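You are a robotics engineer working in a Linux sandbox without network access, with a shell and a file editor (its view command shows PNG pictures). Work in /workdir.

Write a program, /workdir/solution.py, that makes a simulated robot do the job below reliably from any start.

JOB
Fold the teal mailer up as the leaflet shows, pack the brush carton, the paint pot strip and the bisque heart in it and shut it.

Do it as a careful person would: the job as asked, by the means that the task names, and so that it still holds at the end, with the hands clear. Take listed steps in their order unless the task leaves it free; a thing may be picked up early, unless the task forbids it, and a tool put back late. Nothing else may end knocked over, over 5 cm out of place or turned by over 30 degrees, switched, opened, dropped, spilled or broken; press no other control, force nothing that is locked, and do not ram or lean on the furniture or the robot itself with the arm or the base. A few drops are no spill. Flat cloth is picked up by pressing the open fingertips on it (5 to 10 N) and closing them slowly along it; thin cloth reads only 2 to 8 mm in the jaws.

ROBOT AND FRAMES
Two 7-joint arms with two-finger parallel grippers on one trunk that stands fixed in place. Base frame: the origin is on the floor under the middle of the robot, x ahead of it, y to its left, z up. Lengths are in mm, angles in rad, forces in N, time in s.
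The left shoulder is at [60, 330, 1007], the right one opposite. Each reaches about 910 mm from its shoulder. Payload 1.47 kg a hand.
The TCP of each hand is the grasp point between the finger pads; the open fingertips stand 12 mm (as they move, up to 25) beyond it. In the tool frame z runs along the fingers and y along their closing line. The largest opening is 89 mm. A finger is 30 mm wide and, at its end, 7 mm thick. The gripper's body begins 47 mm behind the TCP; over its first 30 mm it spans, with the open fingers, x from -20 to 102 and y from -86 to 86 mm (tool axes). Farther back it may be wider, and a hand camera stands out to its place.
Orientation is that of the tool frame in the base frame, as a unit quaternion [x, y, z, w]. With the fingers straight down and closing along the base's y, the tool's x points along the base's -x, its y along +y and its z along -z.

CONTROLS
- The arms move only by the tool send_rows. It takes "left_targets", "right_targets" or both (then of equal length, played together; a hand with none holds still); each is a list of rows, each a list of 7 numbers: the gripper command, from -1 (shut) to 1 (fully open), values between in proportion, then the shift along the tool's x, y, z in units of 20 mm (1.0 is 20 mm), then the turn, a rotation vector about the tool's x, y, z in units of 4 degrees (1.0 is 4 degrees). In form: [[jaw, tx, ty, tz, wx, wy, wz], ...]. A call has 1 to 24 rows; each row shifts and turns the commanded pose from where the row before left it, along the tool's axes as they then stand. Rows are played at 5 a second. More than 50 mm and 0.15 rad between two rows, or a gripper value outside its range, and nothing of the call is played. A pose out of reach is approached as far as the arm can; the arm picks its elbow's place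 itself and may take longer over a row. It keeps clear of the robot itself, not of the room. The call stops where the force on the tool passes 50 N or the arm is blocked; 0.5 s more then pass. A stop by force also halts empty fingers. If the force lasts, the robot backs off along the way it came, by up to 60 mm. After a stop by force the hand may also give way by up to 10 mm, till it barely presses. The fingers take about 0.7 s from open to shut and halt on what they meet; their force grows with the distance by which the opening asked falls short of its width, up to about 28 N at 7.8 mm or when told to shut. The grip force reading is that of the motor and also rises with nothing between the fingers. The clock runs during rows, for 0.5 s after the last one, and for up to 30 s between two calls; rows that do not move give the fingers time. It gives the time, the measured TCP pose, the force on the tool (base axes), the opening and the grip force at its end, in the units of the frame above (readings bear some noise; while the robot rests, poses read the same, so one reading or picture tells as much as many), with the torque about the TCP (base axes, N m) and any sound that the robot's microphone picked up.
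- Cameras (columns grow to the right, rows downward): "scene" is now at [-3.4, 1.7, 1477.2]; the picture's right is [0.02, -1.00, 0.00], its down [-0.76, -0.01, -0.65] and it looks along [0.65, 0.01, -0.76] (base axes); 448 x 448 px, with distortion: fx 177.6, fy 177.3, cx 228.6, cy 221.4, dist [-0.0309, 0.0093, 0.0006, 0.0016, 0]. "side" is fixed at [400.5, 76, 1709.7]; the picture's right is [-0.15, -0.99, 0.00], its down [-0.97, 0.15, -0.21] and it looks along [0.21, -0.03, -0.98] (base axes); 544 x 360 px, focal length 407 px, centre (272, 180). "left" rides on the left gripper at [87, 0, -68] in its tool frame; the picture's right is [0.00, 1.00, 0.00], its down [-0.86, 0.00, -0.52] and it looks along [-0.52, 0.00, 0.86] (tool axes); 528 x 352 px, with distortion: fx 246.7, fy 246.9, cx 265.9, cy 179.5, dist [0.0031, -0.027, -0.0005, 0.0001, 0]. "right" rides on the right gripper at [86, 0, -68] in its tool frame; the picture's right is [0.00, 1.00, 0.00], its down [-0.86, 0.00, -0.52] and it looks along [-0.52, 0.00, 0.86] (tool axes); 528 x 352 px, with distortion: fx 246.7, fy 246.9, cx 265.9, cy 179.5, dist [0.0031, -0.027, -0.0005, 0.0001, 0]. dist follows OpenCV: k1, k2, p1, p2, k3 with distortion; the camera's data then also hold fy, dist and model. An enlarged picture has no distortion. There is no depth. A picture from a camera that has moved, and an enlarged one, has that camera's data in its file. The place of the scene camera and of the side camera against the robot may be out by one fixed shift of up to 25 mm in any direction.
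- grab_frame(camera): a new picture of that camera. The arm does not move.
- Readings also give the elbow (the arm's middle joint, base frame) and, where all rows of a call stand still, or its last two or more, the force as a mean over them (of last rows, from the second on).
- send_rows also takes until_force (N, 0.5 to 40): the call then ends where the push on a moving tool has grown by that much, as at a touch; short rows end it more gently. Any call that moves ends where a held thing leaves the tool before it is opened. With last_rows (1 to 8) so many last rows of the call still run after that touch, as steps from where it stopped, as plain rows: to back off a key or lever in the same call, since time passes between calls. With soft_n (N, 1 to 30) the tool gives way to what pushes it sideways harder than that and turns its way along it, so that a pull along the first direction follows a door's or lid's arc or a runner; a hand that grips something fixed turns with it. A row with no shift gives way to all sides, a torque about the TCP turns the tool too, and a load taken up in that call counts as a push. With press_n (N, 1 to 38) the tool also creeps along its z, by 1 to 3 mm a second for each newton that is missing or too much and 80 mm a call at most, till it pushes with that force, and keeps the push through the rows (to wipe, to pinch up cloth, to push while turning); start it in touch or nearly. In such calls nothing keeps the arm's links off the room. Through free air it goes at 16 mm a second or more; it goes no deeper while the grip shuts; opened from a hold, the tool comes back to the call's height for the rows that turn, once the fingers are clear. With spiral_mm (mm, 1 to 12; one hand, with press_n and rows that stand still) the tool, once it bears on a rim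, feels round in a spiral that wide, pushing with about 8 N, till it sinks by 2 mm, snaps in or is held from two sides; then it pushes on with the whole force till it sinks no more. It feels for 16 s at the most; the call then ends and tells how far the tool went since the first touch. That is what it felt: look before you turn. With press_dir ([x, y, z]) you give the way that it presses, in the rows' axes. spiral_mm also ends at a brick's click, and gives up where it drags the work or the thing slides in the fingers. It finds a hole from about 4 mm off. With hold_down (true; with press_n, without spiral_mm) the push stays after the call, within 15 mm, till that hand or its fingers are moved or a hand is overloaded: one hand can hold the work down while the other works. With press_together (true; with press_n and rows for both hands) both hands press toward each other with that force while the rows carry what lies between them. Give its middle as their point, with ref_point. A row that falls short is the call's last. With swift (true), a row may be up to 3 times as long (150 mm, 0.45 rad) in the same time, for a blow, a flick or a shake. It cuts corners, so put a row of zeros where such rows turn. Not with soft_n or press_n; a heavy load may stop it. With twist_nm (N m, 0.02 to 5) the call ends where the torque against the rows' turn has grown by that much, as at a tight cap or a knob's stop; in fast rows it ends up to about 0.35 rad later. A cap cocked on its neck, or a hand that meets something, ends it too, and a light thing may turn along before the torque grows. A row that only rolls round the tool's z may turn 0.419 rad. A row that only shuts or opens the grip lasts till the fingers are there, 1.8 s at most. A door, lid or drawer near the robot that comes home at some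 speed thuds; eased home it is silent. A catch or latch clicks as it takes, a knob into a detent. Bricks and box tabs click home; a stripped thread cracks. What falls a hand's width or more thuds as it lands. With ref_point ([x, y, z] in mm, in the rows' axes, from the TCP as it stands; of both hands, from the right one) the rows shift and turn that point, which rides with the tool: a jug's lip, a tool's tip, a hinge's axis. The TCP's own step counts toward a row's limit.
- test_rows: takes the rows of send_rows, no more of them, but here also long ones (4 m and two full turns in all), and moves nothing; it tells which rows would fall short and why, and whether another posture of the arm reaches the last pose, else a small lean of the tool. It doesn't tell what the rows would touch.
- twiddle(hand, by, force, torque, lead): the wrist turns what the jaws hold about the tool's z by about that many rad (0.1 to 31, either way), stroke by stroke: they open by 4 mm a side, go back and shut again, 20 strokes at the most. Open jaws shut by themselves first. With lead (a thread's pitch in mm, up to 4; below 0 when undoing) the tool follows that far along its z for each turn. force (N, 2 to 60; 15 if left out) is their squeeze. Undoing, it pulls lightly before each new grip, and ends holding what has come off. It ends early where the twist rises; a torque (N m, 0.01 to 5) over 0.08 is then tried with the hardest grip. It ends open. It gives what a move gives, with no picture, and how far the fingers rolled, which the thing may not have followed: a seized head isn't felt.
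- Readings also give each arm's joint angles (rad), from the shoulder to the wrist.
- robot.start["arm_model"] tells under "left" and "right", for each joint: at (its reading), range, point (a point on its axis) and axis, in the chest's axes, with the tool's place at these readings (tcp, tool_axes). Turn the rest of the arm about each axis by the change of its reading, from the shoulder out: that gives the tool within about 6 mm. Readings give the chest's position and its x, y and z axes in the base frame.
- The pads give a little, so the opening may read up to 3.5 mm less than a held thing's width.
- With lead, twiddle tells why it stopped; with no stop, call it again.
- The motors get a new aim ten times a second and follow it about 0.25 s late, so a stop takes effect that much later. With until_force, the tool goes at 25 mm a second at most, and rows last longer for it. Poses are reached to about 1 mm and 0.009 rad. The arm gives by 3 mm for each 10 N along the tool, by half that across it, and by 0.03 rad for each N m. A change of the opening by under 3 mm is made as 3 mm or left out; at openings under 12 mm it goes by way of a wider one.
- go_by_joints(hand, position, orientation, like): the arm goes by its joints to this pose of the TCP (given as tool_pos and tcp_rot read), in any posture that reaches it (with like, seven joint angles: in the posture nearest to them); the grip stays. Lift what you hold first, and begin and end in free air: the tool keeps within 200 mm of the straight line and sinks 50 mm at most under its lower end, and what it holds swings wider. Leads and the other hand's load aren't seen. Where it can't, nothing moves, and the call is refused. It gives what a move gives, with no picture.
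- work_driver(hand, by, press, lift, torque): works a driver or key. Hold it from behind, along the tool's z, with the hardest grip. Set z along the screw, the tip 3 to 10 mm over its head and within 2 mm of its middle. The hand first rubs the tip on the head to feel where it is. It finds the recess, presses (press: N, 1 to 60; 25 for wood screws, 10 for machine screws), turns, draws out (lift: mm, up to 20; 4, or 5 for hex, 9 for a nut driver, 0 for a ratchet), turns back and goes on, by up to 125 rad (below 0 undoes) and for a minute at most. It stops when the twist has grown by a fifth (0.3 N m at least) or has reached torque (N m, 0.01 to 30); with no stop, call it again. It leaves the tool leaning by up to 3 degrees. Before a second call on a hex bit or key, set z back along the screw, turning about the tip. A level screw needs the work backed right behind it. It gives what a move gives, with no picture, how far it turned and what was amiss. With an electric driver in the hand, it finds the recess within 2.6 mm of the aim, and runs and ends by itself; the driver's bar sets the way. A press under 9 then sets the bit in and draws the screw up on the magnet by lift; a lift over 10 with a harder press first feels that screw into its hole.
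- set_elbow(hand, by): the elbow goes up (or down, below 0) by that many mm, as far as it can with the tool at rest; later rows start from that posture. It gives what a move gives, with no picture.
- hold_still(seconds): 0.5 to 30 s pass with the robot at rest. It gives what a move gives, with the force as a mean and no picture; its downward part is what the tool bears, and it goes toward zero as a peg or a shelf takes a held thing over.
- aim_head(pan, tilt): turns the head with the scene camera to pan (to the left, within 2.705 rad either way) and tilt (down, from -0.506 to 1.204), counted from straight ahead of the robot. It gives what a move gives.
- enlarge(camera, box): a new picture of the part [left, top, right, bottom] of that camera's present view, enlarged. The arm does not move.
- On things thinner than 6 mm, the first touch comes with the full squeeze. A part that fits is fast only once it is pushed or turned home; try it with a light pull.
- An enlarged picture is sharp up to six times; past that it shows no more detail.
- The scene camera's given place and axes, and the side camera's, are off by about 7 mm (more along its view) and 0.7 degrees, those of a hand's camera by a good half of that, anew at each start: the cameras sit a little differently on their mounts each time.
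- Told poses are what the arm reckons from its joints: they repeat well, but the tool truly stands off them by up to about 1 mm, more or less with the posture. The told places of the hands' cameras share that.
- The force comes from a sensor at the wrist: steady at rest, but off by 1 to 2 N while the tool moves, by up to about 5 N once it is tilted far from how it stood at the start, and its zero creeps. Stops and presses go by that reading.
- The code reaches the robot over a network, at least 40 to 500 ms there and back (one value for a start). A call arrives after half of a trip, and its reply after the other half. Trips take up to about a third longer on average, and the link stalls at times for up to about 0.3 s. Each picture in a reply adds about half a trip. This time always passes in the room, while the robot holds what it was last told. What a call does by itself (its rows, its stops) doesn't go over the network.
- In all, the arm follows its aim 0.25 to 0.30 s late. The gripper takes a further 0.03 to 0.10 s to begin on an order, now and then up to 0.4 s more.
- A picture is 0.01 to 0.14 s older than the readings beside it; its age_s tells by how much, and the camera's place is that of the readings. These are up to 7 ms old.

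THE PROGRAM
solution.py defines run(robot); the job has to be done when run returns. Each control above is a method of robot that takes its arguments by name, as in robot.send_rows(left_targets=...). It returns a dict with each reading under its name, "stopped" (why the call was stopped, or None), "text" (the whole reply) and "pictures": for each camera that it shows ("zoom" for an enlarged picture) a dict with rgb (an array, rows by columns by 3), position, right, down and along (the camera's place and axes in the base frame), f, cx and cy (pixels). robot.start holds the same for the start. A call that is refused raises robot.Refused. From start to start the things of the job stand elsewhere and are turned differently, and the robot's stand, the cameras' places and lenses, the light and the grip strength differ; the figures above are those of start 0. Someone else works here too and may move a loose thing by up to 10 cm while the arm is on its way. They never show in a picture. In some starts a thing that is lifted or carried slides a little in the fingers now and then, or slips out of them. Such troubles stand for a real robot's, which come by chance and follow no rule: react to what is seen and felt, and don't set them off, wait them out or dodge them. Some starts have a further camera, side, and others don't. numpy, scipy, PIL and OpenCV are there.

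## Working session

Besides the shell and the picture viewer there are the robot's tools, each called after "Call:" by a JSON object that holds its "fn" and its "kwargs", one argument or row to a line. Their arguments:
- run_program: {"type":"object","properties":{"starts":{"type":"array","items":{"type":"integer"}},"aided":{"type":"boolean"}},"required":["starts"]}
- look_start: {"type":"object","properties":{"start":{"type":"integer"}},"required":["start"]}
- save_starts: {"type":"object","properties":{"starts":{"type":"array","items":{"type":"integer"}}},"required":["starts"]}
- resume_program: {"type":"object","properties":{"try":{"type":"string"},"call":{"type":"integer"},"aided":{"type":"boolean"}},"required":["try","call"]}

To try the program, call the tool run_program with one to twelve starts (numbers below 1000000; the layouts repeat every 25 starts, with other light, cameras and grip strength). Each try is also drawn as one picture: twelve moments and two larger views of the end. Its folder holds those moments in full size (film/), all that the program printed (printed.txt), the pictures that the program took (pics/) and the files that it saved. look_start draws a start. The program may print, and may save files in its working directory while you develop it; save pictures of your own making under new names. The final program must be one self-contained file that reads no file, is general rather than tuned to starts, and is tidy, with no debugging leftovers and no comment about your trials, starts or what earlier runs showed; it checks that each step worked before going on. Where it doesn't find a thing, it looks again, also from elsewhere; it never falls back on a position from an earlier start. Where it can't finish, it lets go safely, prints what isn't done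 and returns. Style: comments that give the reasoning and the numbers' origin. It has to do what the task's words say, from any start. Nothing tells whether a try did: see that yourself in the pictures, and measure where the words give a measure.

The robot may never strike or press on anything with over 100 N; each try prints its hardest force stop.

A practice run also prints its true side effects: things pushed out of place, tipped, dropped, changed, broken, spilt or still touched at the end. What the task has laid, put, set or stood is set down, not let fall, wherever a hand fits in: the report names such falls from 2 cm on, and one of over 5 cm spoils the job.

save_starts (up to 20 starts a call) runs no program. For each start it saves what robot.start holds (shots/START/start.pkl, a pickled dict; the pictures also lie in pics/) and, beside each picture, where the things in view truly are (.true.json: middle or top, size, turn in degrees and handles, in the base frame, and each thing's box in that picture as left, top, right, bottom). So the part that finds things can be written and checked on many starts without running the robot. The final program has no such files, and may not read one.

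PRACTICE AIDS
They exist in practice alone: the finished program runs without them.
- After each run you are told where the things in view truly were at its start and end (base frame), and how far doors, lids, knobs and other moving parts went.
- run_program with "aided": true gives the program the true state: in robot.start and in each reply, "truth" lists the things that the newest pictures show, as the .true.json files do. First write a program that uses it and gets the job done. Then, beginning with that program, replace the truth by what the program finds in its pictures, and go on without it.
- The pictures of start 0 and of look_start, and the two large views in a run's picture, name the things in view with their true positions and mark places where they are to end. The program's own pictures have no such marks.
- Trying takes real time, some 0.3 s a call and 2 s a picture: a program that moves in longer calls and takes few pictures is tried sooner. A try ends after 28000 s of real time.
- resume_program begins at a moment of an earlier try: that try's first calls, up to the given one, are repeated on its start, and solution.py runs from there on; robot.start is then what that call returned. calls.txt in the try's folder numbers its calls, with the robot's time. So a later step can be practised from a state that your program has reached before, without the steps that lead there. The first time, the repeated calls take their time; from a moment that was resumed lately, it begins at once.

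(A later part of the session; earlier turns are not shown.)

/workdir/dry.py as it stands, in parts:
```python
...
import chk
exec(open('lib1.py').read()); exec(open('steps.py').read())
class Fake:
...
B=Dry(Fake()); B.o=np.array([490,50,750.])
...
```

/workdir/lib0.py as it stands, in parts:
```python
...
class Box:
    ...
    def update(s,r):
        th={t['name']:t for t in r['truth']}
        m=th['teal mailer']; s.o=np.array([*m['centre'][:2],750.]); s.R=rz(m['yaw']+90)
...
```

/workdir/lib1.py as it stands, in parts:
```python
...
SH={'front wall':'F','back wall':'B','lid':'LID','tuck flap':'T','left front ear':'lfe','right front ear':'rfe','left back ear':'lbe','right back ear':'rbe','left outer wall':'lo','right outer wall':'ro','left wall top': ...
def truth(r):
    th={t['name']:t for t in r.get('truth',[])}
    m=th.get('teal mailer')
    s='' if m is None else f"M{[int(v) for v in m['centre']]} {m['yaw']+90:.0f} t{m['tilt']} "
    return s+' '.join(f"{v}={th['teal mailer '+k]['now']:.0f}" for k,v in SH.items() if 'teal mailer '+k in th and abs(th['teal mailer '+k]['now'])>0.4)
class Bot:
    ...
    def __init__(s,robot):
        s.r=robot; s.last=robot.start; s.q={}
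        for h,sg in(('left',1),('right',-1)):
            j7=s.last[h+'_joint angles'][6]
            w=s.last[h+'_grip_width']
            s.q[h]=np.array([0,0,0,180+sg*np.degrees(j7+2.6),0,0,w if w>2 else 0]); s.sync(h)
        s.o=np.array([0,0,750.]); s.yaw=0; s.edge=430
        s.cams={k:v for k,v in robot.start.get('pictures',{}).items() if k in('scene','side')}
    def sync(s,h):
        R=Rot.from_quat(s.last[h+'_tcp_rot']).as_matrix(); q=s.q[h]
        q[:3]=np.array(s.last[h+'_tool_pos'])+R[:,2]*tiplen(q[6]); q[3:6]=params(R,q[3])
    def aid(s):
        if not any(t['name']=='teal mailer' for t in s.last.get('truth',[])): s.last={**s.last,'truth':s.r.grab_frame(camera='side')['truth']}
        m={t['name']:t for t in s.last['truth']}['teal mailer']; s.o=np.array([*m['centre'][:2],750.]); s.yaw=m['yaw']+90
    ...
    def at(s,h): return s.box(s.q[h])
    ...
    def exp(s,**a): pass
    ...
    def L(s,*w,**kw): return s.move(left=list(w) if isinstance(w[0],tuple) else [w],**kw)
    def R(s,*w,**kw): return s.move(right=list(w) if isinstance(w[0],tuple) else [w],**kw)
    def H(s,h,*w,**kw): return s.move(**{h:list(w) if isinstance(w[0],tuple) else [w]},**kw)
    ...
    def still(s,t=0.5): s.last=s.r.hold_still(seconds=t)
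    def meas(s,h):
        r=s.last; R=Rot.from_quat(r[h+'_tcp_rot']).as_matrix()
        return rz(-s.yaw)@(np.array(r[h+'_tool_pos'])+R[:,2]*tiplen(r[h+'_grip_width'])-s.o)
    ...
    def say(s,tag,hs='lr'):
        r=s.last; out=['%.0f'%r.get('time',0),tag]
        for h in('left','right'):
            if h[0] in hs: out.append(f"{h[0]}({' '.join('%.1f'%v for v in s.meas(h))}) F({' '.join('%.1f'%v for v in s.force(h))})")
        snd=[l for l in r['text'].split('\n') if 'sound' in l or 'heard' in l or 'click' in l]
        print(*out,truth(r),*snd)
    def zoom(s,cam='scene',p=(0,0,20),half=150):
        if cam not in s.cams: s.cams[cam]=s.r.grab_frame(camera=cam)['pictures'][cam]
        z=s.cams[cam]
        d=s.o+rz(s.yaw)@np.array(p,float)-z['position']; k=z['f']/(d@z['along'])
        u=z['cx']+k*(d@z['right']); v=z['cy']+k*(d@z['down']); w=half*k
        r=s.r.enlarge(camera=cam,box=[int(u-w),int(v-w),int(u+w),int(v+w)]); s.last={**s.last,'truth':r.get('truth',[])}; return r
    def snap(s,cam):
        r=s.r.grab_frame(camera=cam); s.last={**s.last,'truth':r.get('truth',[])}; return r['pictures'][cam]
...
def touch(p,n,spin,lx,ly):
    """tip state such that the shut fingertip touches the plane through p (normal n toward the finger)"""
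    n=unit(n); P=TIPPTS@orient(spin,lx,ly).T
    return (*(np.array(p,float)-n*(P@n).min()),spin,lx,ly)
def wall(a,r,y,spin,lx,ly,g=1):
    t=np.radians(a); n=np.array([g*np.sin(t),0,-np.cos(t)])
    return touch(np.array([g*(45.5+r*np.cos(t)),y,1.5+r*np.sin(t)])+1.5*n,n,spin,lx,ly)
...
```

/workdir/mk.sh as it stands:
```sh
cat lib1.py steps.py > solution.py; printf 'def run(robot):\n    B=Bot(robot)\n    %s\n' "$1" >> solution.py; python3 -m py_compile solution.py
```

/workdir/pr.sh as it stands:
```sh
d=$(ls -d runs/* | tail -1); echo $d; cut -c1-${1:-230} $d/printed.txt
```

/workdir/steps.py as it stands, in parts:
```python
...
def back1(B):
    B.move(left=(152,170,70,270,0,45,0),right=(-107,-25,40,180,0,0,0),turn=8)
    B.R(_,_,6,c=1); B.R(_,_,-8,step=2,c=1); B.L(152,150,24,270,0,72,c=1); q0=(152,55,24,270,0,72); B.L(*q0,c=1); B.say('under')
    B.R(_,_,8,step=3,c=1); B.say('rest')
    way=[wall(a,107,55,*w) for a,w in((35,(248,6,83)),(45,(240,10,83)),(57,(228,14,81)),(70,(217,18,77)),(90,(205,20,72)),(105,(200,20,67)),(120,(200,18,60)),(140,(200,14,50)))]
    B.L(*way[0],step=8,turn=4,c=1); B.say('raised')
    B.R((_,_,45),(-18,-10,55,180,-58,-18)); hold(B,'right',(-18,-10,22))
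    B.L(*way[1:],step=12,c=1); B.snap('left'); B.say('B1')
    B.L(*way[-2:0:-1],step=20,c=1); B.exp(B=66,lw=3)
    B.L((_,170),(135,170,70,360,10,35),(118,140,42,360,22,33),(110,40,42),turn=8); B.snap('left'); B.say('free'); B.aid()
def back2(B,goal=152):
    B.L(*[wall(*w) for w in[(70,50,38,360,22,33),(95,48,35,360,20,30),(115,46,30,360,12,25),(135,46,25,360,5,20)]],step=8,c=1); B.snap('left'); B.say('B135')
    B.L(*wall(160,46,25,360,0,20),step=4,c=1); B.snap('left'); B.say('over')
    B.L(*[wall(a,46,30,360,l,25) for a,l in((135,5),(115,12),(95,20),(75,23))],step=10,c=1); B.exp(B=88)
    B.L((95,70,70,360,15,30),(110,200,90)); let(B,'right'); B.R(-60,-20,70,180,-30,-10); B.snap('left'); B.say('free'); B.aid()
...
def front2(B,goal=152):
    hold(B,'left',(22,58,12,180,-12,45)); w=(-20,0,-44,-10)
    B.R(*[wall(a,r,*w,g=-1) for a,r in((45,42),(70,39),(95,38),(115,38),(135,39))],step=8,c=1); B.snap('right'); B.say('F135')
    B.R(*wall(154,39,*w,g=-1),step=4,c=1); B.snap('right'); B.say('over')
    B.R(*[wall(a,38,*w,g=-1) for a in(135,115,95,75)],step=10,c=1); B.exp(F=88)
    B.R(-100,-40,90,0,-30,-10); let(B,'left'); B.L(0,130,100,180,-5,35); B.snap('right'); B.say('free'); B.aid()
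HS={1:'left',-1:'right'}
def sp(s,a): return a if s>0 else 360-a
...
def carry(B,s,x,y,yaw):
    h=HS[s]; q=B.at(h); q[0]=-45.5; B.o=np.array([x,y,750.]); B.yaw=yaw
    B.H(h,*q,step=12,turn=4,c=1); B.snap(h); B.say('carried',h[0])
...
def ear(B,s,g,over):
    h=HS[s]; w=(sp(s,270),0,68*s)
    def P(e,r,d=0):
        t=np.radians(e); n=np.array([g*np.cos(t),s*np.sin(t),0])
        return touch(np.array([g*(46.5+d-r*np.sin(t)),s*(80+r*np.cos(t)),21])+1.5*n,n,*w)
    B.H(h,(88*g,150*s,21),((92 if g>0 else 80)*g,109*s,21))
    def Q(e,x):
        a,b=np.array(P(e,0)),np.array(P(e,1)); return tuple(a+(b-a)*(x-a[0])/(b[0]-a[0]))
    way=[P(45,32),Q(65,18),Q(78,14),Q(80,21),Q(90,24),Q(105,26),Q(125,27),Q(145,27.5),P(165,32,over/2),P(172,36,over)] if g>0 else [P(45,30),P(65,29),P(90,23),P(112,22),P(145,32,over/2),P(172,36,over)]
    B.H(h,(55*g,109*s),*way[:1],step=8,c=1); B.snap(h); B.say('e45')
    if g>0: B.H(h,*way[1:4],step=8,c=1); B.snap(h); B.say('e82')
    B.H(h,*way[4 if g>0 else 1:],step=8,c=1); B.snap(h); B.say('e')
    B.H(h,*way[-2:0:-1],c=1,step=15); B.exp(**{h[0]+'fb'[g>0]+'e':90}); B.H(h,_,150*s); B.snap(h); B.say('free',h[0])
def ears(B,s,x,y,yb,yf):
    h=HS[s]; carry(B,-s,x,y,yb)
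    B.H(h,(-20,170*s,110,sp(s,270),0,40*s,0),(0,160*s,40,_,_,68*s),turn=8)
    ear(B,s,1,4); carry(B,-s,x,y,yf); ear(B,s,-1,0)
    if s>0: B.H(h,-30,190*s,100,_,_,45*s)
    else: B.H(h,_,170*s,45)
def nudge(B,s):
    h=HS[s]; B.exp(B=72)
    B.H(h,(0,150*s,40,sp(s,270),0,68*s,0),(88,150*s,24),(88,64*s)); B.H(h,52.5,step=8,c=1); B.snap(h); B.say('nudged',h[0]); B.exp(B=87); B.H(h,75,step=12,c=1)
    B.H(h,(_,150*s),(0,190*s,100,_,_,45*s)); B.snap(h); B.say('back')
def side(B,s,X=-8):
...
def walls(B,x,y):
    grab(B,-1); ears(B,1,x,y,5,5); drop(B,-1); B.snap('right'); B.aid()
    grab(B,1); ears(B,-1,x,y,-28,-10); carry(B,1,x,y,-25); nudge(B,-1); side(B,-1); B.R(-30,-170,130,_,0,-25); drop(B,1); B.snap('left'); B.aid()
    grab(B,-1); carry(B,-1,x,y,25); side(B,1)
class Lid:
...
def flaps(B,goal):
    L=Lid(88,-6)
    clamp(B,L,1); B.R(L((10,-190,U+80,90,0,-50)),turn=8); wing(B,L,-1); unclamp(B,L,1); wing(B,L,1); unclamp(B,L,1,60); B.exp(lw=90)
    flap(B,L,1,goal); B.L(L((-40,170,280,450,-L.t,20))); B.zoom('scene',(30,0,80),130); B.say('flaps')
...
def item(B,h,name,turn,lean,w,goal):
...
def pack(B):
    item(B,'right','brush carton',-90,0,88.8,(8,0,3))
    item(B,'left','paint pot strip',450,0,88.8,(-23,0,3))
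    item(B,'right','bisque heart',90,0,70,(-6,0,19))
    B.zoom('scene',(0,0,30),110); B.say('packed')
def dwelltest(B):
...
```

View /workdir/v/m.png

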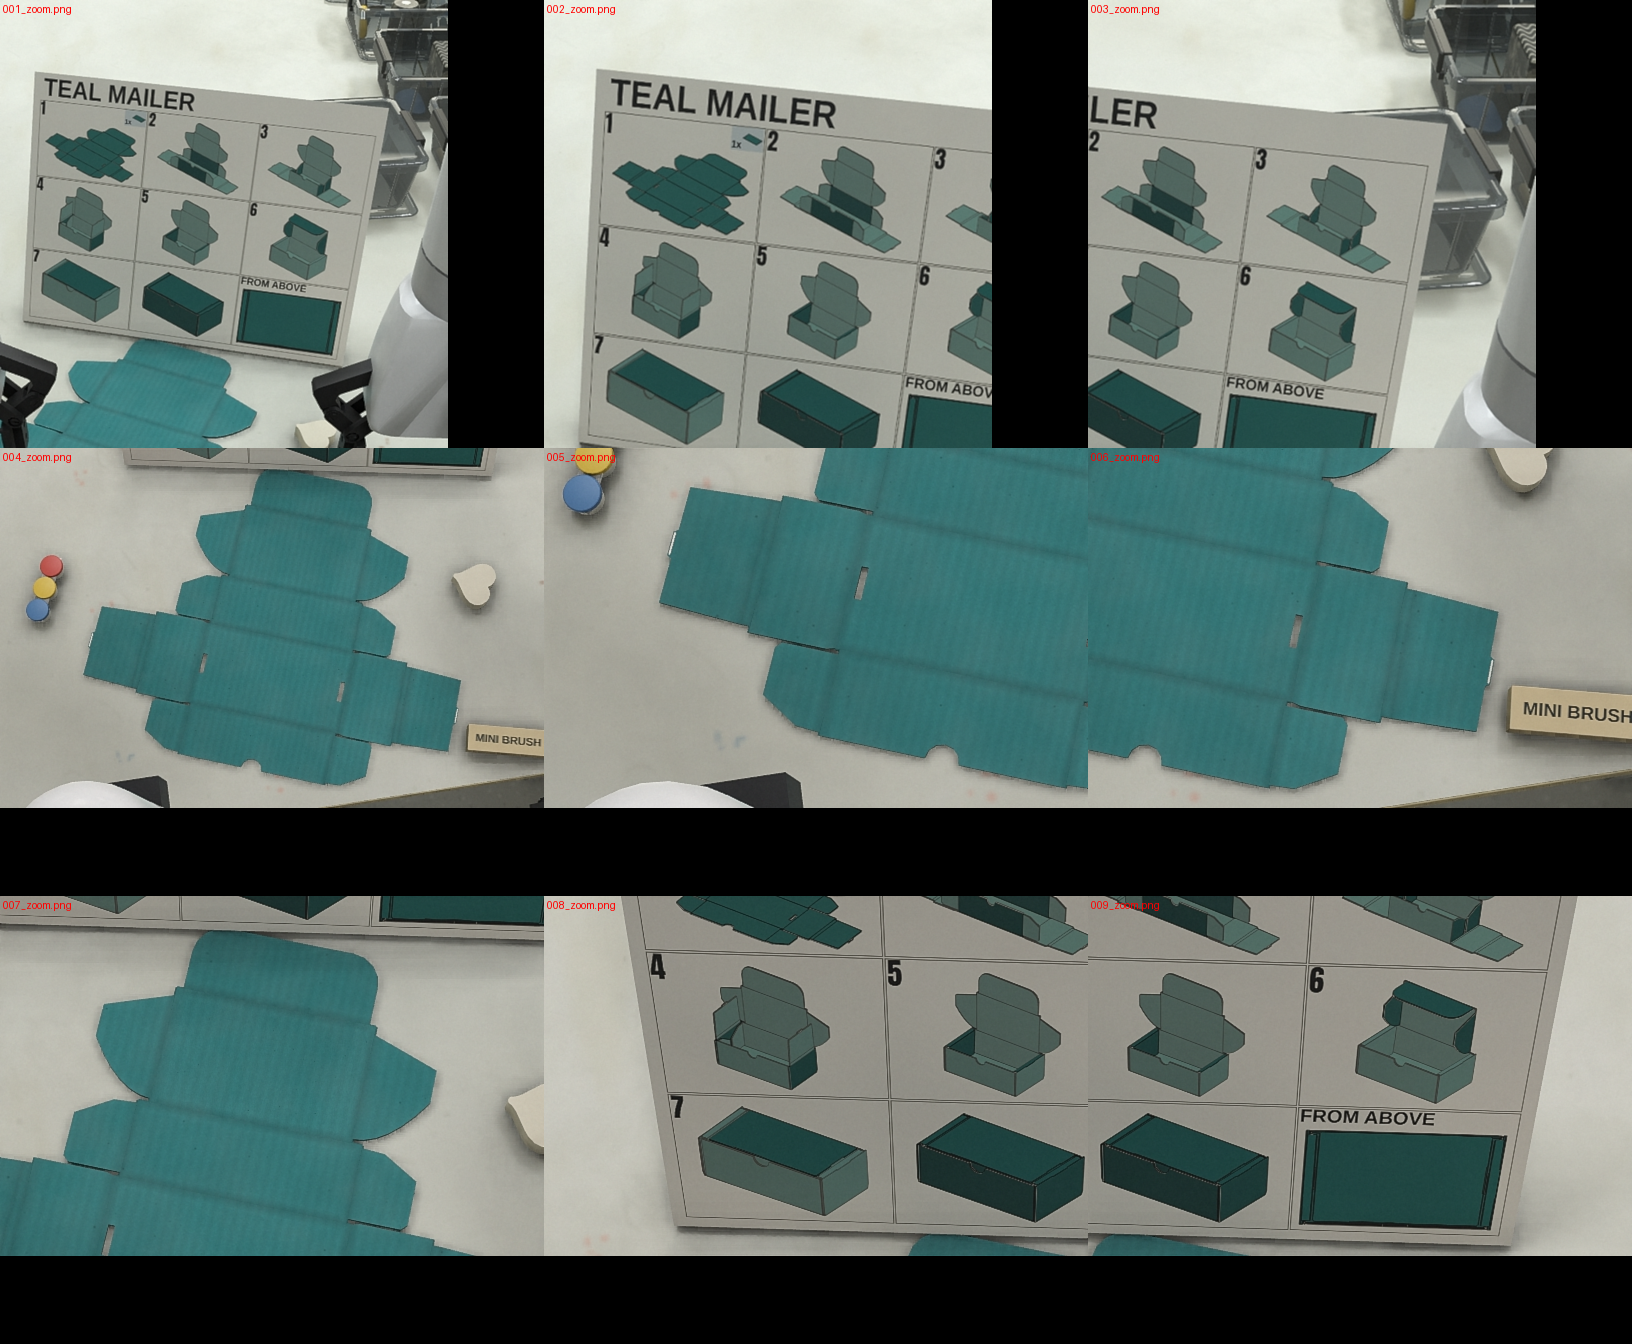

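```bash
cd /workdir
python3 - <<'E'
import re
s=open('steps.py').read()
s=s.replace("B.L(152,150,24,270,0,72,c=1); q0=(152,55,24,270,0,72)","B.L(152,150,24,270,0,72,c=1); q0=(152,60,24,270,0,72)").replace("way=[wall(a,107,55,*w) for","way=[wall(a,107,60,*w) for")
s=s.replace("B.L(*wall(160,46,25,360,0,20),step=4,c=1); B.snap('left'); B.say('over')","B.L(*wall(160,46,25,360,0,20),step=4,c=1); B.still(5); B.snap('left'); B.say('over')")
s=s.replace("B.R(*wall(154,39,*w,g=-1),step=4,c=1); B.snap('right')","B.R(*wall(154,39,*w,g=-1),step=4,c=1); B.still(5); B.snap('right')")
s=s.replace("def ears(B,s,x,y,yb,yf):","""def bear(B,s):
    h=HS[s]; w=(sp(s,270),0,68*s)
    def J(i,o,y): return ((i+o)/2,y*s,21,*w,o-i)
    def go(*q,step=8):
        for k in range(3):
            if not B.H(h,*q,step=step,c=1)['stopped']: break
    B.H(h,(88,150*s,21),(92,109*s,21))
    go((55,109*s),(32,111*s)); B.snap(h); B.say('e45')
    go((18,102*s),(14,94*s),(21,93.5*s)); B.snap(h); B.say('e80')
    go(J(22,57,92),J(26,57,86),J(30,55,78)); B.snap(h); B.say('e115')
    go(J(33,50,68)); go(J(35,49,54)); B.snap(h); B.say('e160')
    go(J(44,44,54),step=20); B.snap(h); B.say(f'pinch w{B.last[h+"_grip_width"]}'); B.exp(**{h[0]+'be':95})
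    go(J(33,49,54),step=20); go(J(30,49,70),J(26,49.5,92),step=12); B.H(h,(_,150*s),(_,_,_,_,_,_,0)); B.snap(h); B.say('free',h[0])
def ears(B,s,x,y,yb,yf):""")
s=s.replace("ear(B,s,1,4); carry","bear(B,s); carry")
s=s.replace("B.H(h,*way[4 if g>0 else 1:],step=8,c=1); B.snap(h); B.say('e')","B.H(h,*way[4 if g>0 else 1:],step=8,c=1); B.still(1.5); B.snap(h); B.say('e')")
s=s.replace("carry(B,1,x,y,-25); nudge(B,-1); side(B,-1)","carry(B,1,x,y,-25); B.R(0,-190,100,_,_,-45); side(B,-1)")
s=s.replace("""    item(B,'right','brush carton',-90,0,88.8,(8,0,3))
    item(B,'left','paint pot strip',450,0,88.8,(-23,0,3))
""","""    item(B,'left','paint pot strip',450,0,88.8,(-23,0,3))
    item(B,'right','brush carton',-90,0,88.8,(10,0,3))
""")
open('steps.py','w').write(s)
E
python3 - <<'E'
exec(open('/workdir/lib1.py').read())
s=1;g=1;w=(270,0,68)
def P(e,r,d=0):
    t=np.radians(e); n=np.array([g*np.cos(t),s*np.sin(t),0])
    return touch(np.array([g*(46.5+d-r*np.sin(t)),s*(80+r*np.cos(t)),21])+1.5*n,n,*w)
def Q(e,x):
    a,b=np.array(P(e,0)),np.array(P(e,1)); return tuple(a+(b-a)*(x-a[0])/(b[0]-a[0]))
for q in [P(45,32),Q(65,18),Q(78,14),Q(80,21),Q(90,24),Q(105,26),Q(125,27),Q(145,27.5),P(165,32,2),P(172,36,4)]: print(np.round(q[:3],1))
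E
python3 dry.py 'B.o=np.array([482,85,750.]);B.yaw=0;B.move(left=(-20,190,120,270,0,0,0),right=(-100,-40,90,0,-30,-10,0),c=1);B.exp(F=82,B=83);walls(B,482,85)'
```

```text
[ 31.2 110.   21. ]
[ 18.  103.8  21. ]
[14.  95.5 21. ]
[21.  92.9 21. ]
[24.  87.1 21. ]
[26.  83.6 21. ]
[27.  78.7 21. ]
[27.5 71.4 21. ]
[26.2 52.9 21. ]
[30.1 46.5 21. ]
bear:92 l:pad-lo=4 l:pad-lt=4 l:pad-li=4 @ [38, 107, 21, 270, 0, 68, 24]
ear:72 l:pad-li=4 @ [22, 150, 21, 270, 0, 68, 0]
ear:79 l:pad-lo=4 l:pad-lt=4 l:pad-li=4 @ [-24, 113, 21, 270, 0, 68, 0]
bear:92 r:pad-ro=4 r:pad-rt=4 r:pad-ri=4 @ [38, -107, 21, 90, 0, -68, 24]
ear:72 r:pad-ri=4 @ [-23, -154, 21, 72, -21, -65, 0]
ear:79 r:pad-ro=4 r:POST=37 r:pad-rt=4 r:pad-ri=4 @ [-24, -113, 21, 90, 0, -68, 0]
ears:98 r:POST=37 @ [-24, -160, 33, 90, 0, -68, 0]
walls:124 r:POST=38 @ [17, -174, 54, 105, 18, -62, 0]
side:121 r:pad-ro=3 r:pad-rt=1 r:pad-ri=3 @ [-2, -79, 61, 180, 0, 0, 0]
side:121 l:pad-lo=3 l:pad-lt=1 l:pad-li=3 @ [-3, 79, 61, 180, 0, 0, 0]
```

```bash
cd /workdir && python3 - <<'E'
s=open('lib1.py').read()
s=s.replace("s.o=np.array([0,0,750.]); s.yaw=0; s.edge=430","s.o=np.array([0,0,750.]); s.yaw=0; s.edge=430; s.A={}")
s=s.replace("        print(*out,truth(r),*snd)","        print(*out,truth(r),*snd); s.note()\n    def note(s): s.A.update({SH[t['name'][12:]]:t['now'] for t in s.last.get('truth',[]) if t['name'][12:] in SH})")
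open('lib1.py','w').write(s)
s=open('steps.py').read()
s=s.replace("""    L=Lid(88,-6)
""","""    B.zoom('scene',(30,0,80),130); B.note(); B.aid(); L=Lid(B.A.get('B',88),B.A.get('LID',0)); print('lid',B.A)
    if B.A.get('B',88)<85: raise SystemExit
""")
open('steps.py','w').write(s)
E
bash mk.sh 'cage(B,430); back1(B); back2(B); front1(B); front2(B); B.L(-20,190,120); walls(B,482,85); B.L(-30,260,150,_,0,25); carry(B,-1,530,135,-8); drop(B,-1); B.snap("right"); B.aid(); pack(B); B.aid(); B.L(-30,260,150,_,0,25); flaps(B,110); crease(B); shut(B)'
```

```text
(no output)
```

Call:
{"fn": "run_program", "kwargs": {
  "starts": [12],
  "aided": true
}}

```text
start 12: the program ran to its end; ended at 415 s after 264 calls; force stops 0; side effects: none; picture: runs/039_start12/film.png
truly, at the start (base frame, mm): teal mailer middle [577.0, 56.0, 751.0], turned -93.0 degrees; brush carton middle [738.0, -177.0, 758.0], turned 134.0 degrees; teal mailer inside top [581.0, 56.0, 753.0], turned -93.0 degrees; paint pot strip middle [717.0, 236.0, 758.0], turned -71.0 degrees; bisque heart middle [645.0, -281.0, 758.0], turned 4.0 degrees; teal mailer left front ear middle [511.0, 159.0, 751.0], turned to -0.0 degrees (shut 90.0, open 0.0); teal mailer front wall middle [504.0, 60.0, 751.0], turned to 0.0 degrees (shut 90.0, open 0.0); teal mailer right front ear middle [499.0, -39.0, 751.0], turned to -0.0 degrees (shut 90.0, open 0.0); teal mailer right inner wall middle [568.0, -119.0, 751.0], turned to -0.0 degrees (shut 90.0, open 0.0); teal mailer left outer wall middle [584.0, 168.0, 751.0], turned to -0.0 degrees (shut 90.0, open 0.0); teal mailer left wall top middle [585.0, 200.0, 751.0], turned to -0.0 degrees (shut 90.0, open 0.0); teal mailer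 right wall top middle [569.0, -88.0, 751.0], turned to -0.0 degrees (shut 90.0, open 0.0); teal mailer left inner wall middle [587.0, 231.0, 751.0], turned to -0.0 degrees (shut 90.0, open 0.0); teal mailer right outer wall middle [571.0, -56.0, 751.0], turned to -0.0 degrees (shut 90.0, open 0.0); drying fan plug middle [515.0, -422.0, 865.0], turned 0.0 degrees; teal mailer left back ear middle [655.0, 151.0, 751.0], turned to 0.0 degrees (shut 90.0, open 0.0)
truly, at the end (base frame, mm): teal mailer middle [535.0, 137.0, 751.0], turned -99.0 degrees; brush carton middle [541.0, 133.0, 761.0], turned -96.0 degrees; teal mailer inside top [539.0, 137.0, 753.0], turned -99.0 degrees; paint pot strip middle [507.0, 137.0, 761.0], turned 84.0 degrees; bisque heart middle [526.0, 134.0, 777.0], turned 84.0 degrees; teal mailer right wall top middle [515.0, 12.0, 792.0], turned to 44.8 degrees (shut 90.0, open 0.0); teal mailer right inner wall middle [519.0, 35.0, 810.0], turned to 62.3 degrees (shut 90.0, open 0.0); teal mailer right lid wing middle [591.0, 35.0, 849.0], turned to 0.0 degrees (shut 90.0, open 0.0); teal mailer right outer wall middle [519.0, 34.0, 770.0], turned to 40.5 degrees (shut 90.0, open 0.0); teal mailer right front ear middle [492.0, 63.0, 781.0], turned to 90.2 degrees (shut 90.0, open 0.0); teal mailer right back ear middle [555.0, 53.0, 782.0], turned to 90.2 degrees (shut 90.0, open 0.0); teal mailer left wall top middle [556.0, 263.0, 792.0], turned to 43.9 degrees (shut 90.0, open 0.0); teal mailer left inner wall middle [552.0, 240.0, 810.0], turned to 62.8 degrees (shut 90.0, open 0.0); teal mailer lid middle [605.0, 126.0, 849.0], turned to -3.9 degrees (shut 90.0, open 0.0); teal mailer left lid wing middle [620.0, 217.0, 849.0],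 turned to 0.8 degrees (shut 90.0, open 0.0); teal mailer left outer wall middle [552.0, 241.0, 770.0], turned to 40.4 degrees (shut 90.0, open 0.0)
truly, parts that move: teal mailer left front ear turns from 90 (shut) to 0 (open) degrees: -0 at the start, -6.7 to 169.6 on the way, 90 at the end; teal mailer front wall turns from 90 (shut) to 0 (open) degrees: 0 at the start, -2 to 138 on the way, 79.7 at the end; teal mailer right front ear turns from 90 (shut) to 0 (open) degrees: -0 at the start, -6.7 to 168.8 on the way, 90.2 at the end; teal mailer right inner wall turns from 90 (shut) to 0 (open) degrees: -0 at the start, -0 to 110.4 on the way, 62.3 at the end; teal mailer left outer wall turns from 90 (shut) to 0 (open) degrees: -0 at the start, -1.3 to 90.6 on the way, 40.4 at the end; teal mailer left wall top turns from 90 (shut) to 0 (open) degrees: -0 at the start, -0 to 80.7 on the way, 43.9 at the end; teal mailer right wall top turns from 90 (shut) to 0 (open) degrees: -0 at the start, -0 to 82.3 on the way, 44.8 at the end; teal mailer left inner wall turns from 90 (shut) to 0 (open) degrees: -0 at the start, -0 to 109.9 on the way, 62.8 at the end
=46 lt=71 li=108 ri=68 lw=1
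326 free l(-10.8 79.5 109.5) F(0.4 0.0 0.3) r(-46.2 -28.1 17.0) F(0.4 -0.1 0.3) M[480, 85, 752] 25 t0 F=90 B=77 lfe=90 rfe=90 rbe=90 ro=46 lt=44 rt=49 li=63 ri=68 lw=1
331 carried r(-45.9 -29.1 16.7) F(0.6 -0.4 2.2) M[529, 135, 751] -8 t0 F=90 B=77 LID=-4 lfe=90 rfe=90 rbe=90 ro=46 rt=49 li=63 ri=68
349 picked w75.6 f16.7 l(172.5 120.6 6.7) F(0.5 0.2 0.2) M[536, 137, 751] -10 t0 B=77 LID=-4 rfe=90 lbe=87 lo=51 ro=47 rt=46 li=63 ri=63 lw=1
359 over w75.6 l(-23.9 0.5 85.1) F(0.7 0.3 0.1) M[536, 137, 751] -10 t0 F=80 B=77 LID=-4 lfe=90 rfe=90 lbe=87 rbe=90 ro=47 rt=46 li=63 ri=63
361 above l(-24.5 0.4 17.2) F(0.4 0.1 0.2) M[536, 137, 751] -10 t0 F=80 B=77 LID=-4 lfe=90 rfe=90 lbe=87 rbe=90 lo=51 ro=46 li=63 ri=63
362 down None l(-24.3 0.7 6.4) F(0.5 0.2 0.5) M[536, 137, 751] -9 t0 F=80 B=77 LID=-4 lfe=90 rfe=90 lbe=87 rbe=90 lo=48 ro=41 li=64 ri=70
374 picked w83.2 f27.6 r(237.5 -287.6 9.5) F(0.8 0.6 0.0) M[535, 137, 751] -9 t0 F=80 B=77 LID=-4 T=-1 lfe=90 lbe=87 lo=44 lt=44 li=63 lw=1
382 over w83.2 r(10.9 -0.1 86.0) F(0.8 0.9 0.4) M[535, 137, 751] -9 t0 F=80 B=77 LID=-4 T=-1 rfe=90 lbe=87 rbe=90 lt=44 li=63 ri=63
384 above r(10.6 0.2 21.3) F(0.7 0.6 0.4) M[535, 137, 751] -9 t0 F=80 B=77 LID=-4 lfe=90 rfe=90 lbe=87 rbe=90 ro=40 lt=44 li=63 ri=63
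386 down None r(10.5 -0.3 8.7) F(0.6 0.6 0.5) M[535, 137, 751] -9 t0 F=80 B=77 LID=-4 lfe=90 rfe=90 lbe=87 rbe=90 ro=37 lt=44 li=63 ri=68
398 picked w49.2 f27.7 r(155.4 -401.5 6.0) F(0.6 0.3 -0.3) M[535, 137, 751] -9 t0 F=80 B=77 LID=-4 T=-1 lfe=90 lbe=87 lo=40 lt=44 li=63 lw=1
405 over w49.2 r(-4.5 -1.1 86.1) F(1.0 0.5 0.0) M[535, 137, 751] -9 t0 F=80 B=77 LID=-4 T=-1 lfe=90 rfe=90 rbe=90 lt=44 li=63 ri=62
406 above r(-5.5 -1.1 33.5) F(0.9 0.5 0.1) M[535, 137, 751] -9 t0 F=80 B=77 LID=-4 lfe=90 rfe=90 lbe=87 rbe=90 ro=40 lt=44 li=63 ri=62
409 down stopped in row 6 (right hand): the force on the tool changed by as much as was asked; the commanded pose now lies on the row's line, as far along as the tool got r(-5.2 -0.6 22.9) F(1.0 1.2 1.0) M[535, 137, 751] -9 t0 F=80 B=77 LID=-4 lfe=90 rfe=90 lbe=87 rbe=90 ro=40 lt=44 li=63 ri=62
414 packed l(-10.0 189.9 109.2) F(0.5 0.3 0.4) r(-11.0 -190.9 110.3) F(0.7 0.5 0.4) M[535, 137, 751] -9 t0 lfe=90 rfe=90 lbe=87 lo=40 ro=40 lt=44 rt=45 li=63 ri=62 lw=1
lid {'lbe': 86.6, 'rbe': 90.2, 'lw': 0.8, 'rw': 0.0, 'lo': 40.4, 'ro': 40.5, 'lt': 43.9, 'rt': 44.8, 'B': 77.0, 'LID': -3.9, 'li': 62.8, 'F': 79.7, 'rfe': 90.2, 'T': -1.1, 'lfe': 90.0, 'ri': 62.3}
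```

```bash
cd /workdir && bash pr.sh 200 | head -62
```

```text
runs/039_start12
13 touch l(106.7 113.9 -0.2) F(-0.1 0.2 0.8) M[577, 56, 751] -3 t0 
14 touch r(106.2 -114.1 0.4) F(0.1 -0.3 0.1) M[577, 56, 751] -3 t0 
23 dragged l(13.8 114.6 2.5) F(2.0 -0.1 4.4) r(25.8 -112.9 1.0) F(0.5 -0.2 1.0) M[497, 60, 752] -3 t0 
24 up l(93.0 115.3 60.0) F(0.3 0.0 -0.4) r(105.1 -112.1 59.2) F(-0.3 0.2 -0.1) M[497, 60, 752] -3 t0 
[497.  60. 750.] -3.0
39 under l(151.5 61.0 23.9) F(0.1 -0.2 -0.1) r(-107.1 -24.3 -8.6) F(-0.7 1.0 1.0) M[490, 60, 777] -3 t22 F=-2
41 rest l(151.5 60.9 23.8) F(0.1 -0.1 -0.3) r(-107.0 -24.7 7.7) F(-0.2 0.4 -0.4) M[493, 60, 770] -3 t13 F=-1 rfe=1 lw=1
44 raised l(143.3 60.4 48.2) F(0.2 -0.1 -0.3) r(-107.0 -24.6 7.5) F(0.1 0.5 -0.3) M[484, 60, 770] -2 t16 F=-1 rfe=2 lw=2
52 hold r(-15.6 -10.0 15.3) F(-4.3 -3.0 24.4) M[486, 60, 751] -3 t0 F=1 B=28 LID=8 rfe=1 lw=6
57 B1 l(-29.0 60.6 80.0) F(3.5 -0.5 0.9) r(-15.5 -9.9 15.3) F(-5.1 -3.4 28.1) M[486, 60, 751] -3 t0 F=1 B=132 LID=4 T=-1 rfe=1 lw=1
68 free l(109.4 41.4 42.7) F(0.6 0.2 -0.1) r(-15.2 -9.7 15.3) F(-3.7 -2.2 27.8) M[486, 60, 751] -3 t0 F=1 B=63 LID=1 T=-1 rfe=1 lw=1
72 B135 l(22.4 23.9 44.2) F(2.0 -0.5 0.8) r(-4.1 -9.1 15.3) F(-4.2 -2.7 28.4) M[487, 60, 751] -3 t0 F=1 B=132 LID=1 T=-1 rfe=1 lw=1
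SHORT left 14.0 [-0.054, 0.319, 0.471, 2.236, 0.375, 0.511, 0.017] [198.1, 313.9, 1270.0] []
79 over l(13.6 24.4 34.6) F(8.2 -0.4 11.4) r(-4.3 -9.0 15.3) F(-4.4 -2.4 27.6) M[486, 60, 751] -2 t0 F=1 B=146 LID=-16 T=-2 rfe=1 lbe=-26 rbe=-26 lw=1
SHORT right 17.0 [2.08, 1.269, -1.122, 2.445, 0.002, -0.504, -1.417] [-39.1, -57.2, 1072.1] []
87 free l(110.9 198.6 90.5) F(0.2 -0.1 -0.1) r(-59.8 -20.2 70.6) F(-0.2 1.0 -0.1) M[485, 61, 751] -2 t0 F=1 B=84 LID=-4 T=-1 rfe=1 lbe=-11 rbe=-11 lw=1
102 hold l(-4.6 45.3 4.4) F(-6.2 5.0 25.6) M[485, 60, 751] -2 t0 F=1 B=84 LID=-4 rfe=1 lbe=-11 rbe=-11 lw=1
107 F1 l(-2.3 43.9 4.2) F(-2.6 2.0 26.2) r(-49.5 -29.9 41.6) F(-3.4 0.2 -1.3) M[489, 60, 751] -1 t0 F=94 B=84 LID=-4 rfe=1 lbe=-11 lw=1
[1.593, 0.353, -0.756, 2.33, -1.775, 0.272, 2.683]
SHORT left 13.1 [-1.009, 0.88, 1.154, 2.426, -0.654, 0.274, -2.601] [228.0, 506.9, 1176.8] []
110 free l(-5.2 46.0 13.1) F(0.3 0.1 -0.3) r(-90.6 -29.9 9.4) F(-0.3 0.1 0.1) M[488, 60, 751] -1 t0 F=46 B=84 LID=-4 rfe=1 lbe=-11 lw=1
115 hold l(22.6 56.5 6.7) F(-4.6 4.4 26.3) M[488, 60, 751] -1 t0 F=46 B=84 LID=-4 rfe=1 lbe=-11 lw=1
119 F135 l(23.6 55.8 6.8) F(-3.5 2.9 27.9) r(-20.1 -19.9 32.1) F(-3.0 0.6 -0.1) M[491, 59, 751] 0 t0 F=130 B=83 LID=-4 rfe=0 lbe=-11 lw=1
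126 over l(24.1 55.7 7.0) F(-2.1 2.7 27.2) r(-14.2 -19.8 28.2) F(-6.8 -2.4 7.4) M[492, 59, 751] 0 t0 F=138 B=83 LID=-4 lfe=-7 rfe=-7 lbe=-11 lw=1
SHORT left 14.0 [-1.114, 1.112, 1.119, 2.396, -0.819, 0.18, -2.674] [223.1, 554.0, 1116.1] []
131 free l(-0.4 129.5 100.6) F(0.6 0.2 -0.2) r(-99.3 -39.9 90.5) F(-0.2 0.4 0.0) M[491, 59, 751] 1 t0 F=80 LID=-4 T=-1 lfe=-1 rfe=-1 lbe=-11 lw=1
140 grab w2.8 r(-46.2 -27.9 17.3) F(0.5 0.6 0.0) M[490, 59, 752] 1 t0 F=90 B=82 LID=-4 lfe=-1 rfe=-1 rbe=-11 lw=1
141 carried r(-44.6 -28.2 16.6) F(0.3 0.2 0.1) M[483, 85, 752] 5 t0 F=90 B=82 LID=-4 lfe=-1 rfe=-1 rbe=-11 lw=1
149 e45 l(31.9 111.6 21.1) F(2.4 0.8 0.1) r(-45.2 -28.0 16.6) F(-1.7 0.0 0.3) M[481, 86, 752] 5 t0 F=90 B=96 lfe=-1 rfe=-1 lbe=31 rbe=-11 lw=1
150 e80 l(20.9 94.5 20.9) F(1.2 1.5 -0.1) r(-44.7 -29.4 16.9) F(-0.0 -1.2 -0.1) M[482, 84, 752] 5 t0 F=90 B=94 lfe=-1 rfe=-1 lbe=72 rbe=-11 lo=-1 ro=1 lt=1 lw=1
153 e115 l(41.6 78.5 21.1) F(0.4 1.5 0.3) r(-44.8 -28.9 16.6) F(0.7 -1.4 0.4) M[482, 84, 752] 5 t0 F=90 B=80 lfe=-1 rfe=-1 lbe=107 rbe=-11 lo=-1 ro=1 lt=1 lw=1
155 e160 l(40.8 54.9 21.0) F(1.1 1.9 -0.2) r(-45.4 -28.4 17.0) F(-0.3 -1.6 0.2) M[482, 85, 752] 5 t0 F=90 B=88 LID=-4 lfe=-1 rfe=-1 lbe=160 lo=-1 ro=1 lt=1 lw=1
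156 pinch w6.8 l(43.4 54.7 21.1) F(1.9 2.3 -0.1) r(-45.4 -28.8 17.0) F(-1.2 -1.4 0.4) M[482, 85, 752] 5 t0 F=90 B=89 LID=-4 lfe=-1 rfe=-1 lbe=172 lo=-1 ro=1 lt=1 lw=1
162 free l(37.0 150.4 20.7) F(0.5 0.1 -0.1) M[482, 85, 752] 5 t0 F=90 B=84 lfe=-1 rfe=-1 lbe=93 rbe=-11 lo=-1 ro=1 lt=1 lw=1
163 carried r(-45.2 -28.3 17.0) F(0.2 0.2 0.7) M[482, 85, 752] 5 t0 F=90 B=84 lfe=-1 rfe=-1 lbe=93 rbe=-11 lo=-1 ro=1 lt=1 lw=1
167 e45 l(-33.2 109.0 21.8) F(-1.1 0.3 -0.2) r(-44.1 -28.7 17.2) F(1.6 -0.4 0.0) M[483, 84, 752] 4 t0 F=90 B=84 lfe=34 rfe=-1 lbe=93 rbe=-11 lo=-1 ro=1 lt=1
172 e l(-26.7 47.1 21.2) F(1.4 0.3 -0.1) r(-45.1 -28.1 17.0) F(-1.0 0.3 0.3) M[482, 85, 752] 5 t0 F=90 B=83 lfe=170 rfe=-1 lbe=93 rbe=-11 lo=-1 ro=1 lt=1 lw=1
174 free l(-25.2 150.8 22.0) F(0.5 0.1 0.0) M[482, 85, 752] 5 t0 F=90 B=83 lfe=94 rfe=-1 lbe=93 rbe=-11 lo=-1 ro=1 lt=1
192 grab w2.8 l(-46.9 27.7 16.4) F(1.0 -0.1 0.9) M[481, 85, 752] 5 t0 F=90 B=82 LID=-4 lfe=94 rfe=-1 lbe=92 lt=1 lw=1
196 carried l(-45.3 28.0 16.5) F(0.0 0.1 0.1) M[482, 85, 752] -28 t0 F=90 B=80 LID=-4 lfe=94 rfe=-1 lbe=92 rbe=-11 lt=1 lw=1
203 e45 l(-45.7 28.0 16.4) F(-1.4 0.3 0.0) r(32.9 -111.1 20.8) F(2.1 -0.1 0.5) M[482, 85, 752] -29 t0 F=90 B=93 lfe=94 rfe=-1 lbe=92 rbe=33 ro=1
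205 e80 l(-44.9 28.5 16.8) F(0.6 1.6 0.2) r(20.8 -93.0 20.6) F(-0.0 -1.3 0.0) M[483, 86, 752] -28 t0 F=90 B=89 lfe=94 rfe=-1 lbe=92 rbe=77 ro=0
207 e115 l(-45.0 30.9 16.4) F(0.2 4.4 0.0) r(43.1 -79.4 20.8) F(0.2 -4.4 0.5) M[485, 88, 752] -27 t0 F=90 B=79 lfe=94 rfe=-1 lbe=92 rbe=96 ro=0
210 e160 l(-45.6 28.0 16.3) F(-2.8 1.1 3.2) r(43.0 -53.9 21.2) F(2.6 -1.3 -0.1) M[482, 85, 752] -28 t0 F=90 B=90 LID=-4 lfe=94 rfe=-1 lbe=92 rbe=172 ro=0
211 pinch w7.2 l(-45.6 28.5 16.4) F(-1.3 1.9 0.1) r(44.4 -53.6 21.0) F(1.6 -1.4 2.6) M[482, 86, 752] -28 t0 F=90 B=89 LID=-4 lfe=94 rfe=-1 lbe=92 rbe=172 ro=0
216 free r(37.8 -149.6 20.9) F(0.0 0.1 0.1) M[483, 85, 752] -28 t0 F=90 B=83 lfe=94 rfe=-1 lbe=92 rbe=93 ro=0
218 carried l(-45.5 27.8 16.3) F(0.3 0.4 0.5) M[482, 85, 752] -10 t0 F=90 B=81 lfe=94 rfe=-1 lbe=92 rbe=93 ro=0 lt=1
223 e45 l(-44.9 27.6 16.6) F(2.0 0.6 1.1) r(-32.5 -108.1 21.1) F(-1.0 -0.9 0.1) M[483, 85, 752] -10 t0 F=90 B=80 lfe=94 rfe=38 lbe=92 rbe=93 ro=0 lt=1
227 e l(-45.6 27.4 16.4) F(-0.7 0.1 0.5) r(-25.1 -45.9 20.6) F(1.2 0.1 -0.1) M[482, 85, 752] -11 t0 F=90 B=80 lfe=94 rfe=168 lbe=92 rbe=93 ro=0
230 free r(-24.8 -149.8 20.7) F(0.4 0.2 -0.4) M[482, 85, 752] -10 t0 F=90 B=80 lfe=94 rfe=93 lbe=92 rbe=93 ro=0 lt=1
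233 carried l(-44.8 27.2 16.2) F(-0.6 -0.5 3.3) M[482, 84, 752] -25 t0 F=90 B=79 lfe=94 rfe=93 lbe=92 rbe=93
245 o88 l(-44.9 27.6 16.3) F(0.2 0.6 0.6) r(-7.5 -91.4 94.6) F(0.4 -0.5 0.2) M[482, 85, 752] -25 t0 F=90 B=78 lfe=94 rfe=93 lbe=92 rbe=93 ro=84 rt=6 ri=5
260 shut w9.2 r(-8.1 -80.3 14.3) F(0.2 0.2 0.6) M[482, 85, 752] -25 t0 F=90 B=78 lfe=94 rfe=89 lbe=92 rbe=89 ro=90 rt=70 ri=110
265 press r(0.4 -79.2 62.0) F(0.4 -0.7 0.9) M[482, 85, 751] -25 t0 F=90 B=78 lfe=94 rfe=89 lbe=92 rbe=90 ro=90 rt=70 ri=108
266 press r(0.4 -78.8 62.5) F(0.0 -1.5 2.5) M[482, 85, 751] -25 t0 F=90 B=78 lfe=94 rfe=90 lbe=92 rbe=90 ro=90 rt=63 ri=63
268 free l(-44.9 27.3 16.4) F(0.5 0.2 0.2) r(-10.0 -79.4 108.8) F(0.1 0.4 -0.2) M[482, 84, 752] -25 t0 F=90 B=78 lfe=94 rfe=90 lbe=92 rbe=90 ro=52 rt=46 ri=63
288 grab w2.8 r(-47.2 -28.5 16.8) F(0.8 0.2 1.2) M[480, 86, 751] -25 t0 F=90 B=77 LID=-4 lfe=94 rfe=90 lbe=92 rbe=90 ro=46 rt=49 ri=68
292 carried r(-46.6 -28.2 16.9) F(0.3 0.5 3.6) M[480, 85, 752] 25 t0 F=90 B=77 LID=-4 lfe=94 rfe=90 rbe=90 ro=47 rt=49 ri=68 lw=1
304 o88 l(-8.2 92.4 95.8) F(0.8 0.6 -0.1) r(-45.8 -28.6 16.9) F(0.1 -0.0 3.7) M[481, 85, 752] 25 t0 F=90 lfe=94 rfe=90 lbe=92 rbe=90 lo=83 ro=47 lt=6 li=5 ri=68 lw=1
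318 shut w9.2 l(-8.7 80.7 15.9) F(0.1 0.4 3.4) M[481, 85, 751] 25 t0 F=90 lfe=89 rfe=90 lbe=89 rbe=90 lo=90 ro=46 lt=70 rt=49 li=110 ri=68
323 press l(-0.2 79.3 61.6) F(0.4 0.9 1.6) M[480, 85, 752] 25 t0 F=90 lfe=90 rfe=90 lbe=89 rbe=90 lo=90 ro=46 lt=71 li=108 ri=68 lw=1
```

```bash
cd /workdir
grep -n -E " (25[0-9]|26[0-2])\.[0-9]" runs/039_start12/calls.txt | cut -c1-150 | head -30; head -5 runs/039_start12/calls.txt | cut -c1-200
```

```text
146:146 251.0 s send_rows
147:147 252.9 s send_rows
148:148 254.3 s send_rows
149:149 255.5 s send_rows
150:150 257.2 s send_rows
151:151 258.6 s send_rows
152:152 259.9 s send_rows
153:153 260.0 s grab_frame
154:154 261.0 s send_rows
155:155 262.0 s send_rows
156:156 262.9 s send_rows
1 6.0 s send_rows
2 9.3 s send_rows
3 10.9 s send_rows
4 12.8 s send_rows
5 14.5 s send_rows
```

```bash
cd /workdir && cat >> steps.py <<'E'
def latchtest(B):
    B.aid(); h='right'; B.q[h][6]=0; B.sync(h); B.snap(h); B.say('start'); z=B.at(h)[2]
    for d in(3,6,9,12):
        B.H(h,_,_,z-d,step=1.5,c=1); B.snap(h); B.say(f'down {d} w{B.last[h+"_grip_width"]}')
    B.H(h,_,_,B.meas(h)[2],step=3,c=1); B.say('back')
    B.H(h,*[_]*6,24,c=1); B.snap(h); B.say('open'); B.H(h,_,_,78); B.snap(h); B.say('up'); B.H(h,0,-79,68,_,_,_,0)
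    for n in(6,10): B.H(h,_,_,45,until_force=n,step=2,c=1); B.snap(h); B.say('press',h[0])
    B.H(h,-10,_,110); B.snap(h); B.say('free')
E
bash mk.sh 'latchtest(B)'
```

```text
(no output)
```

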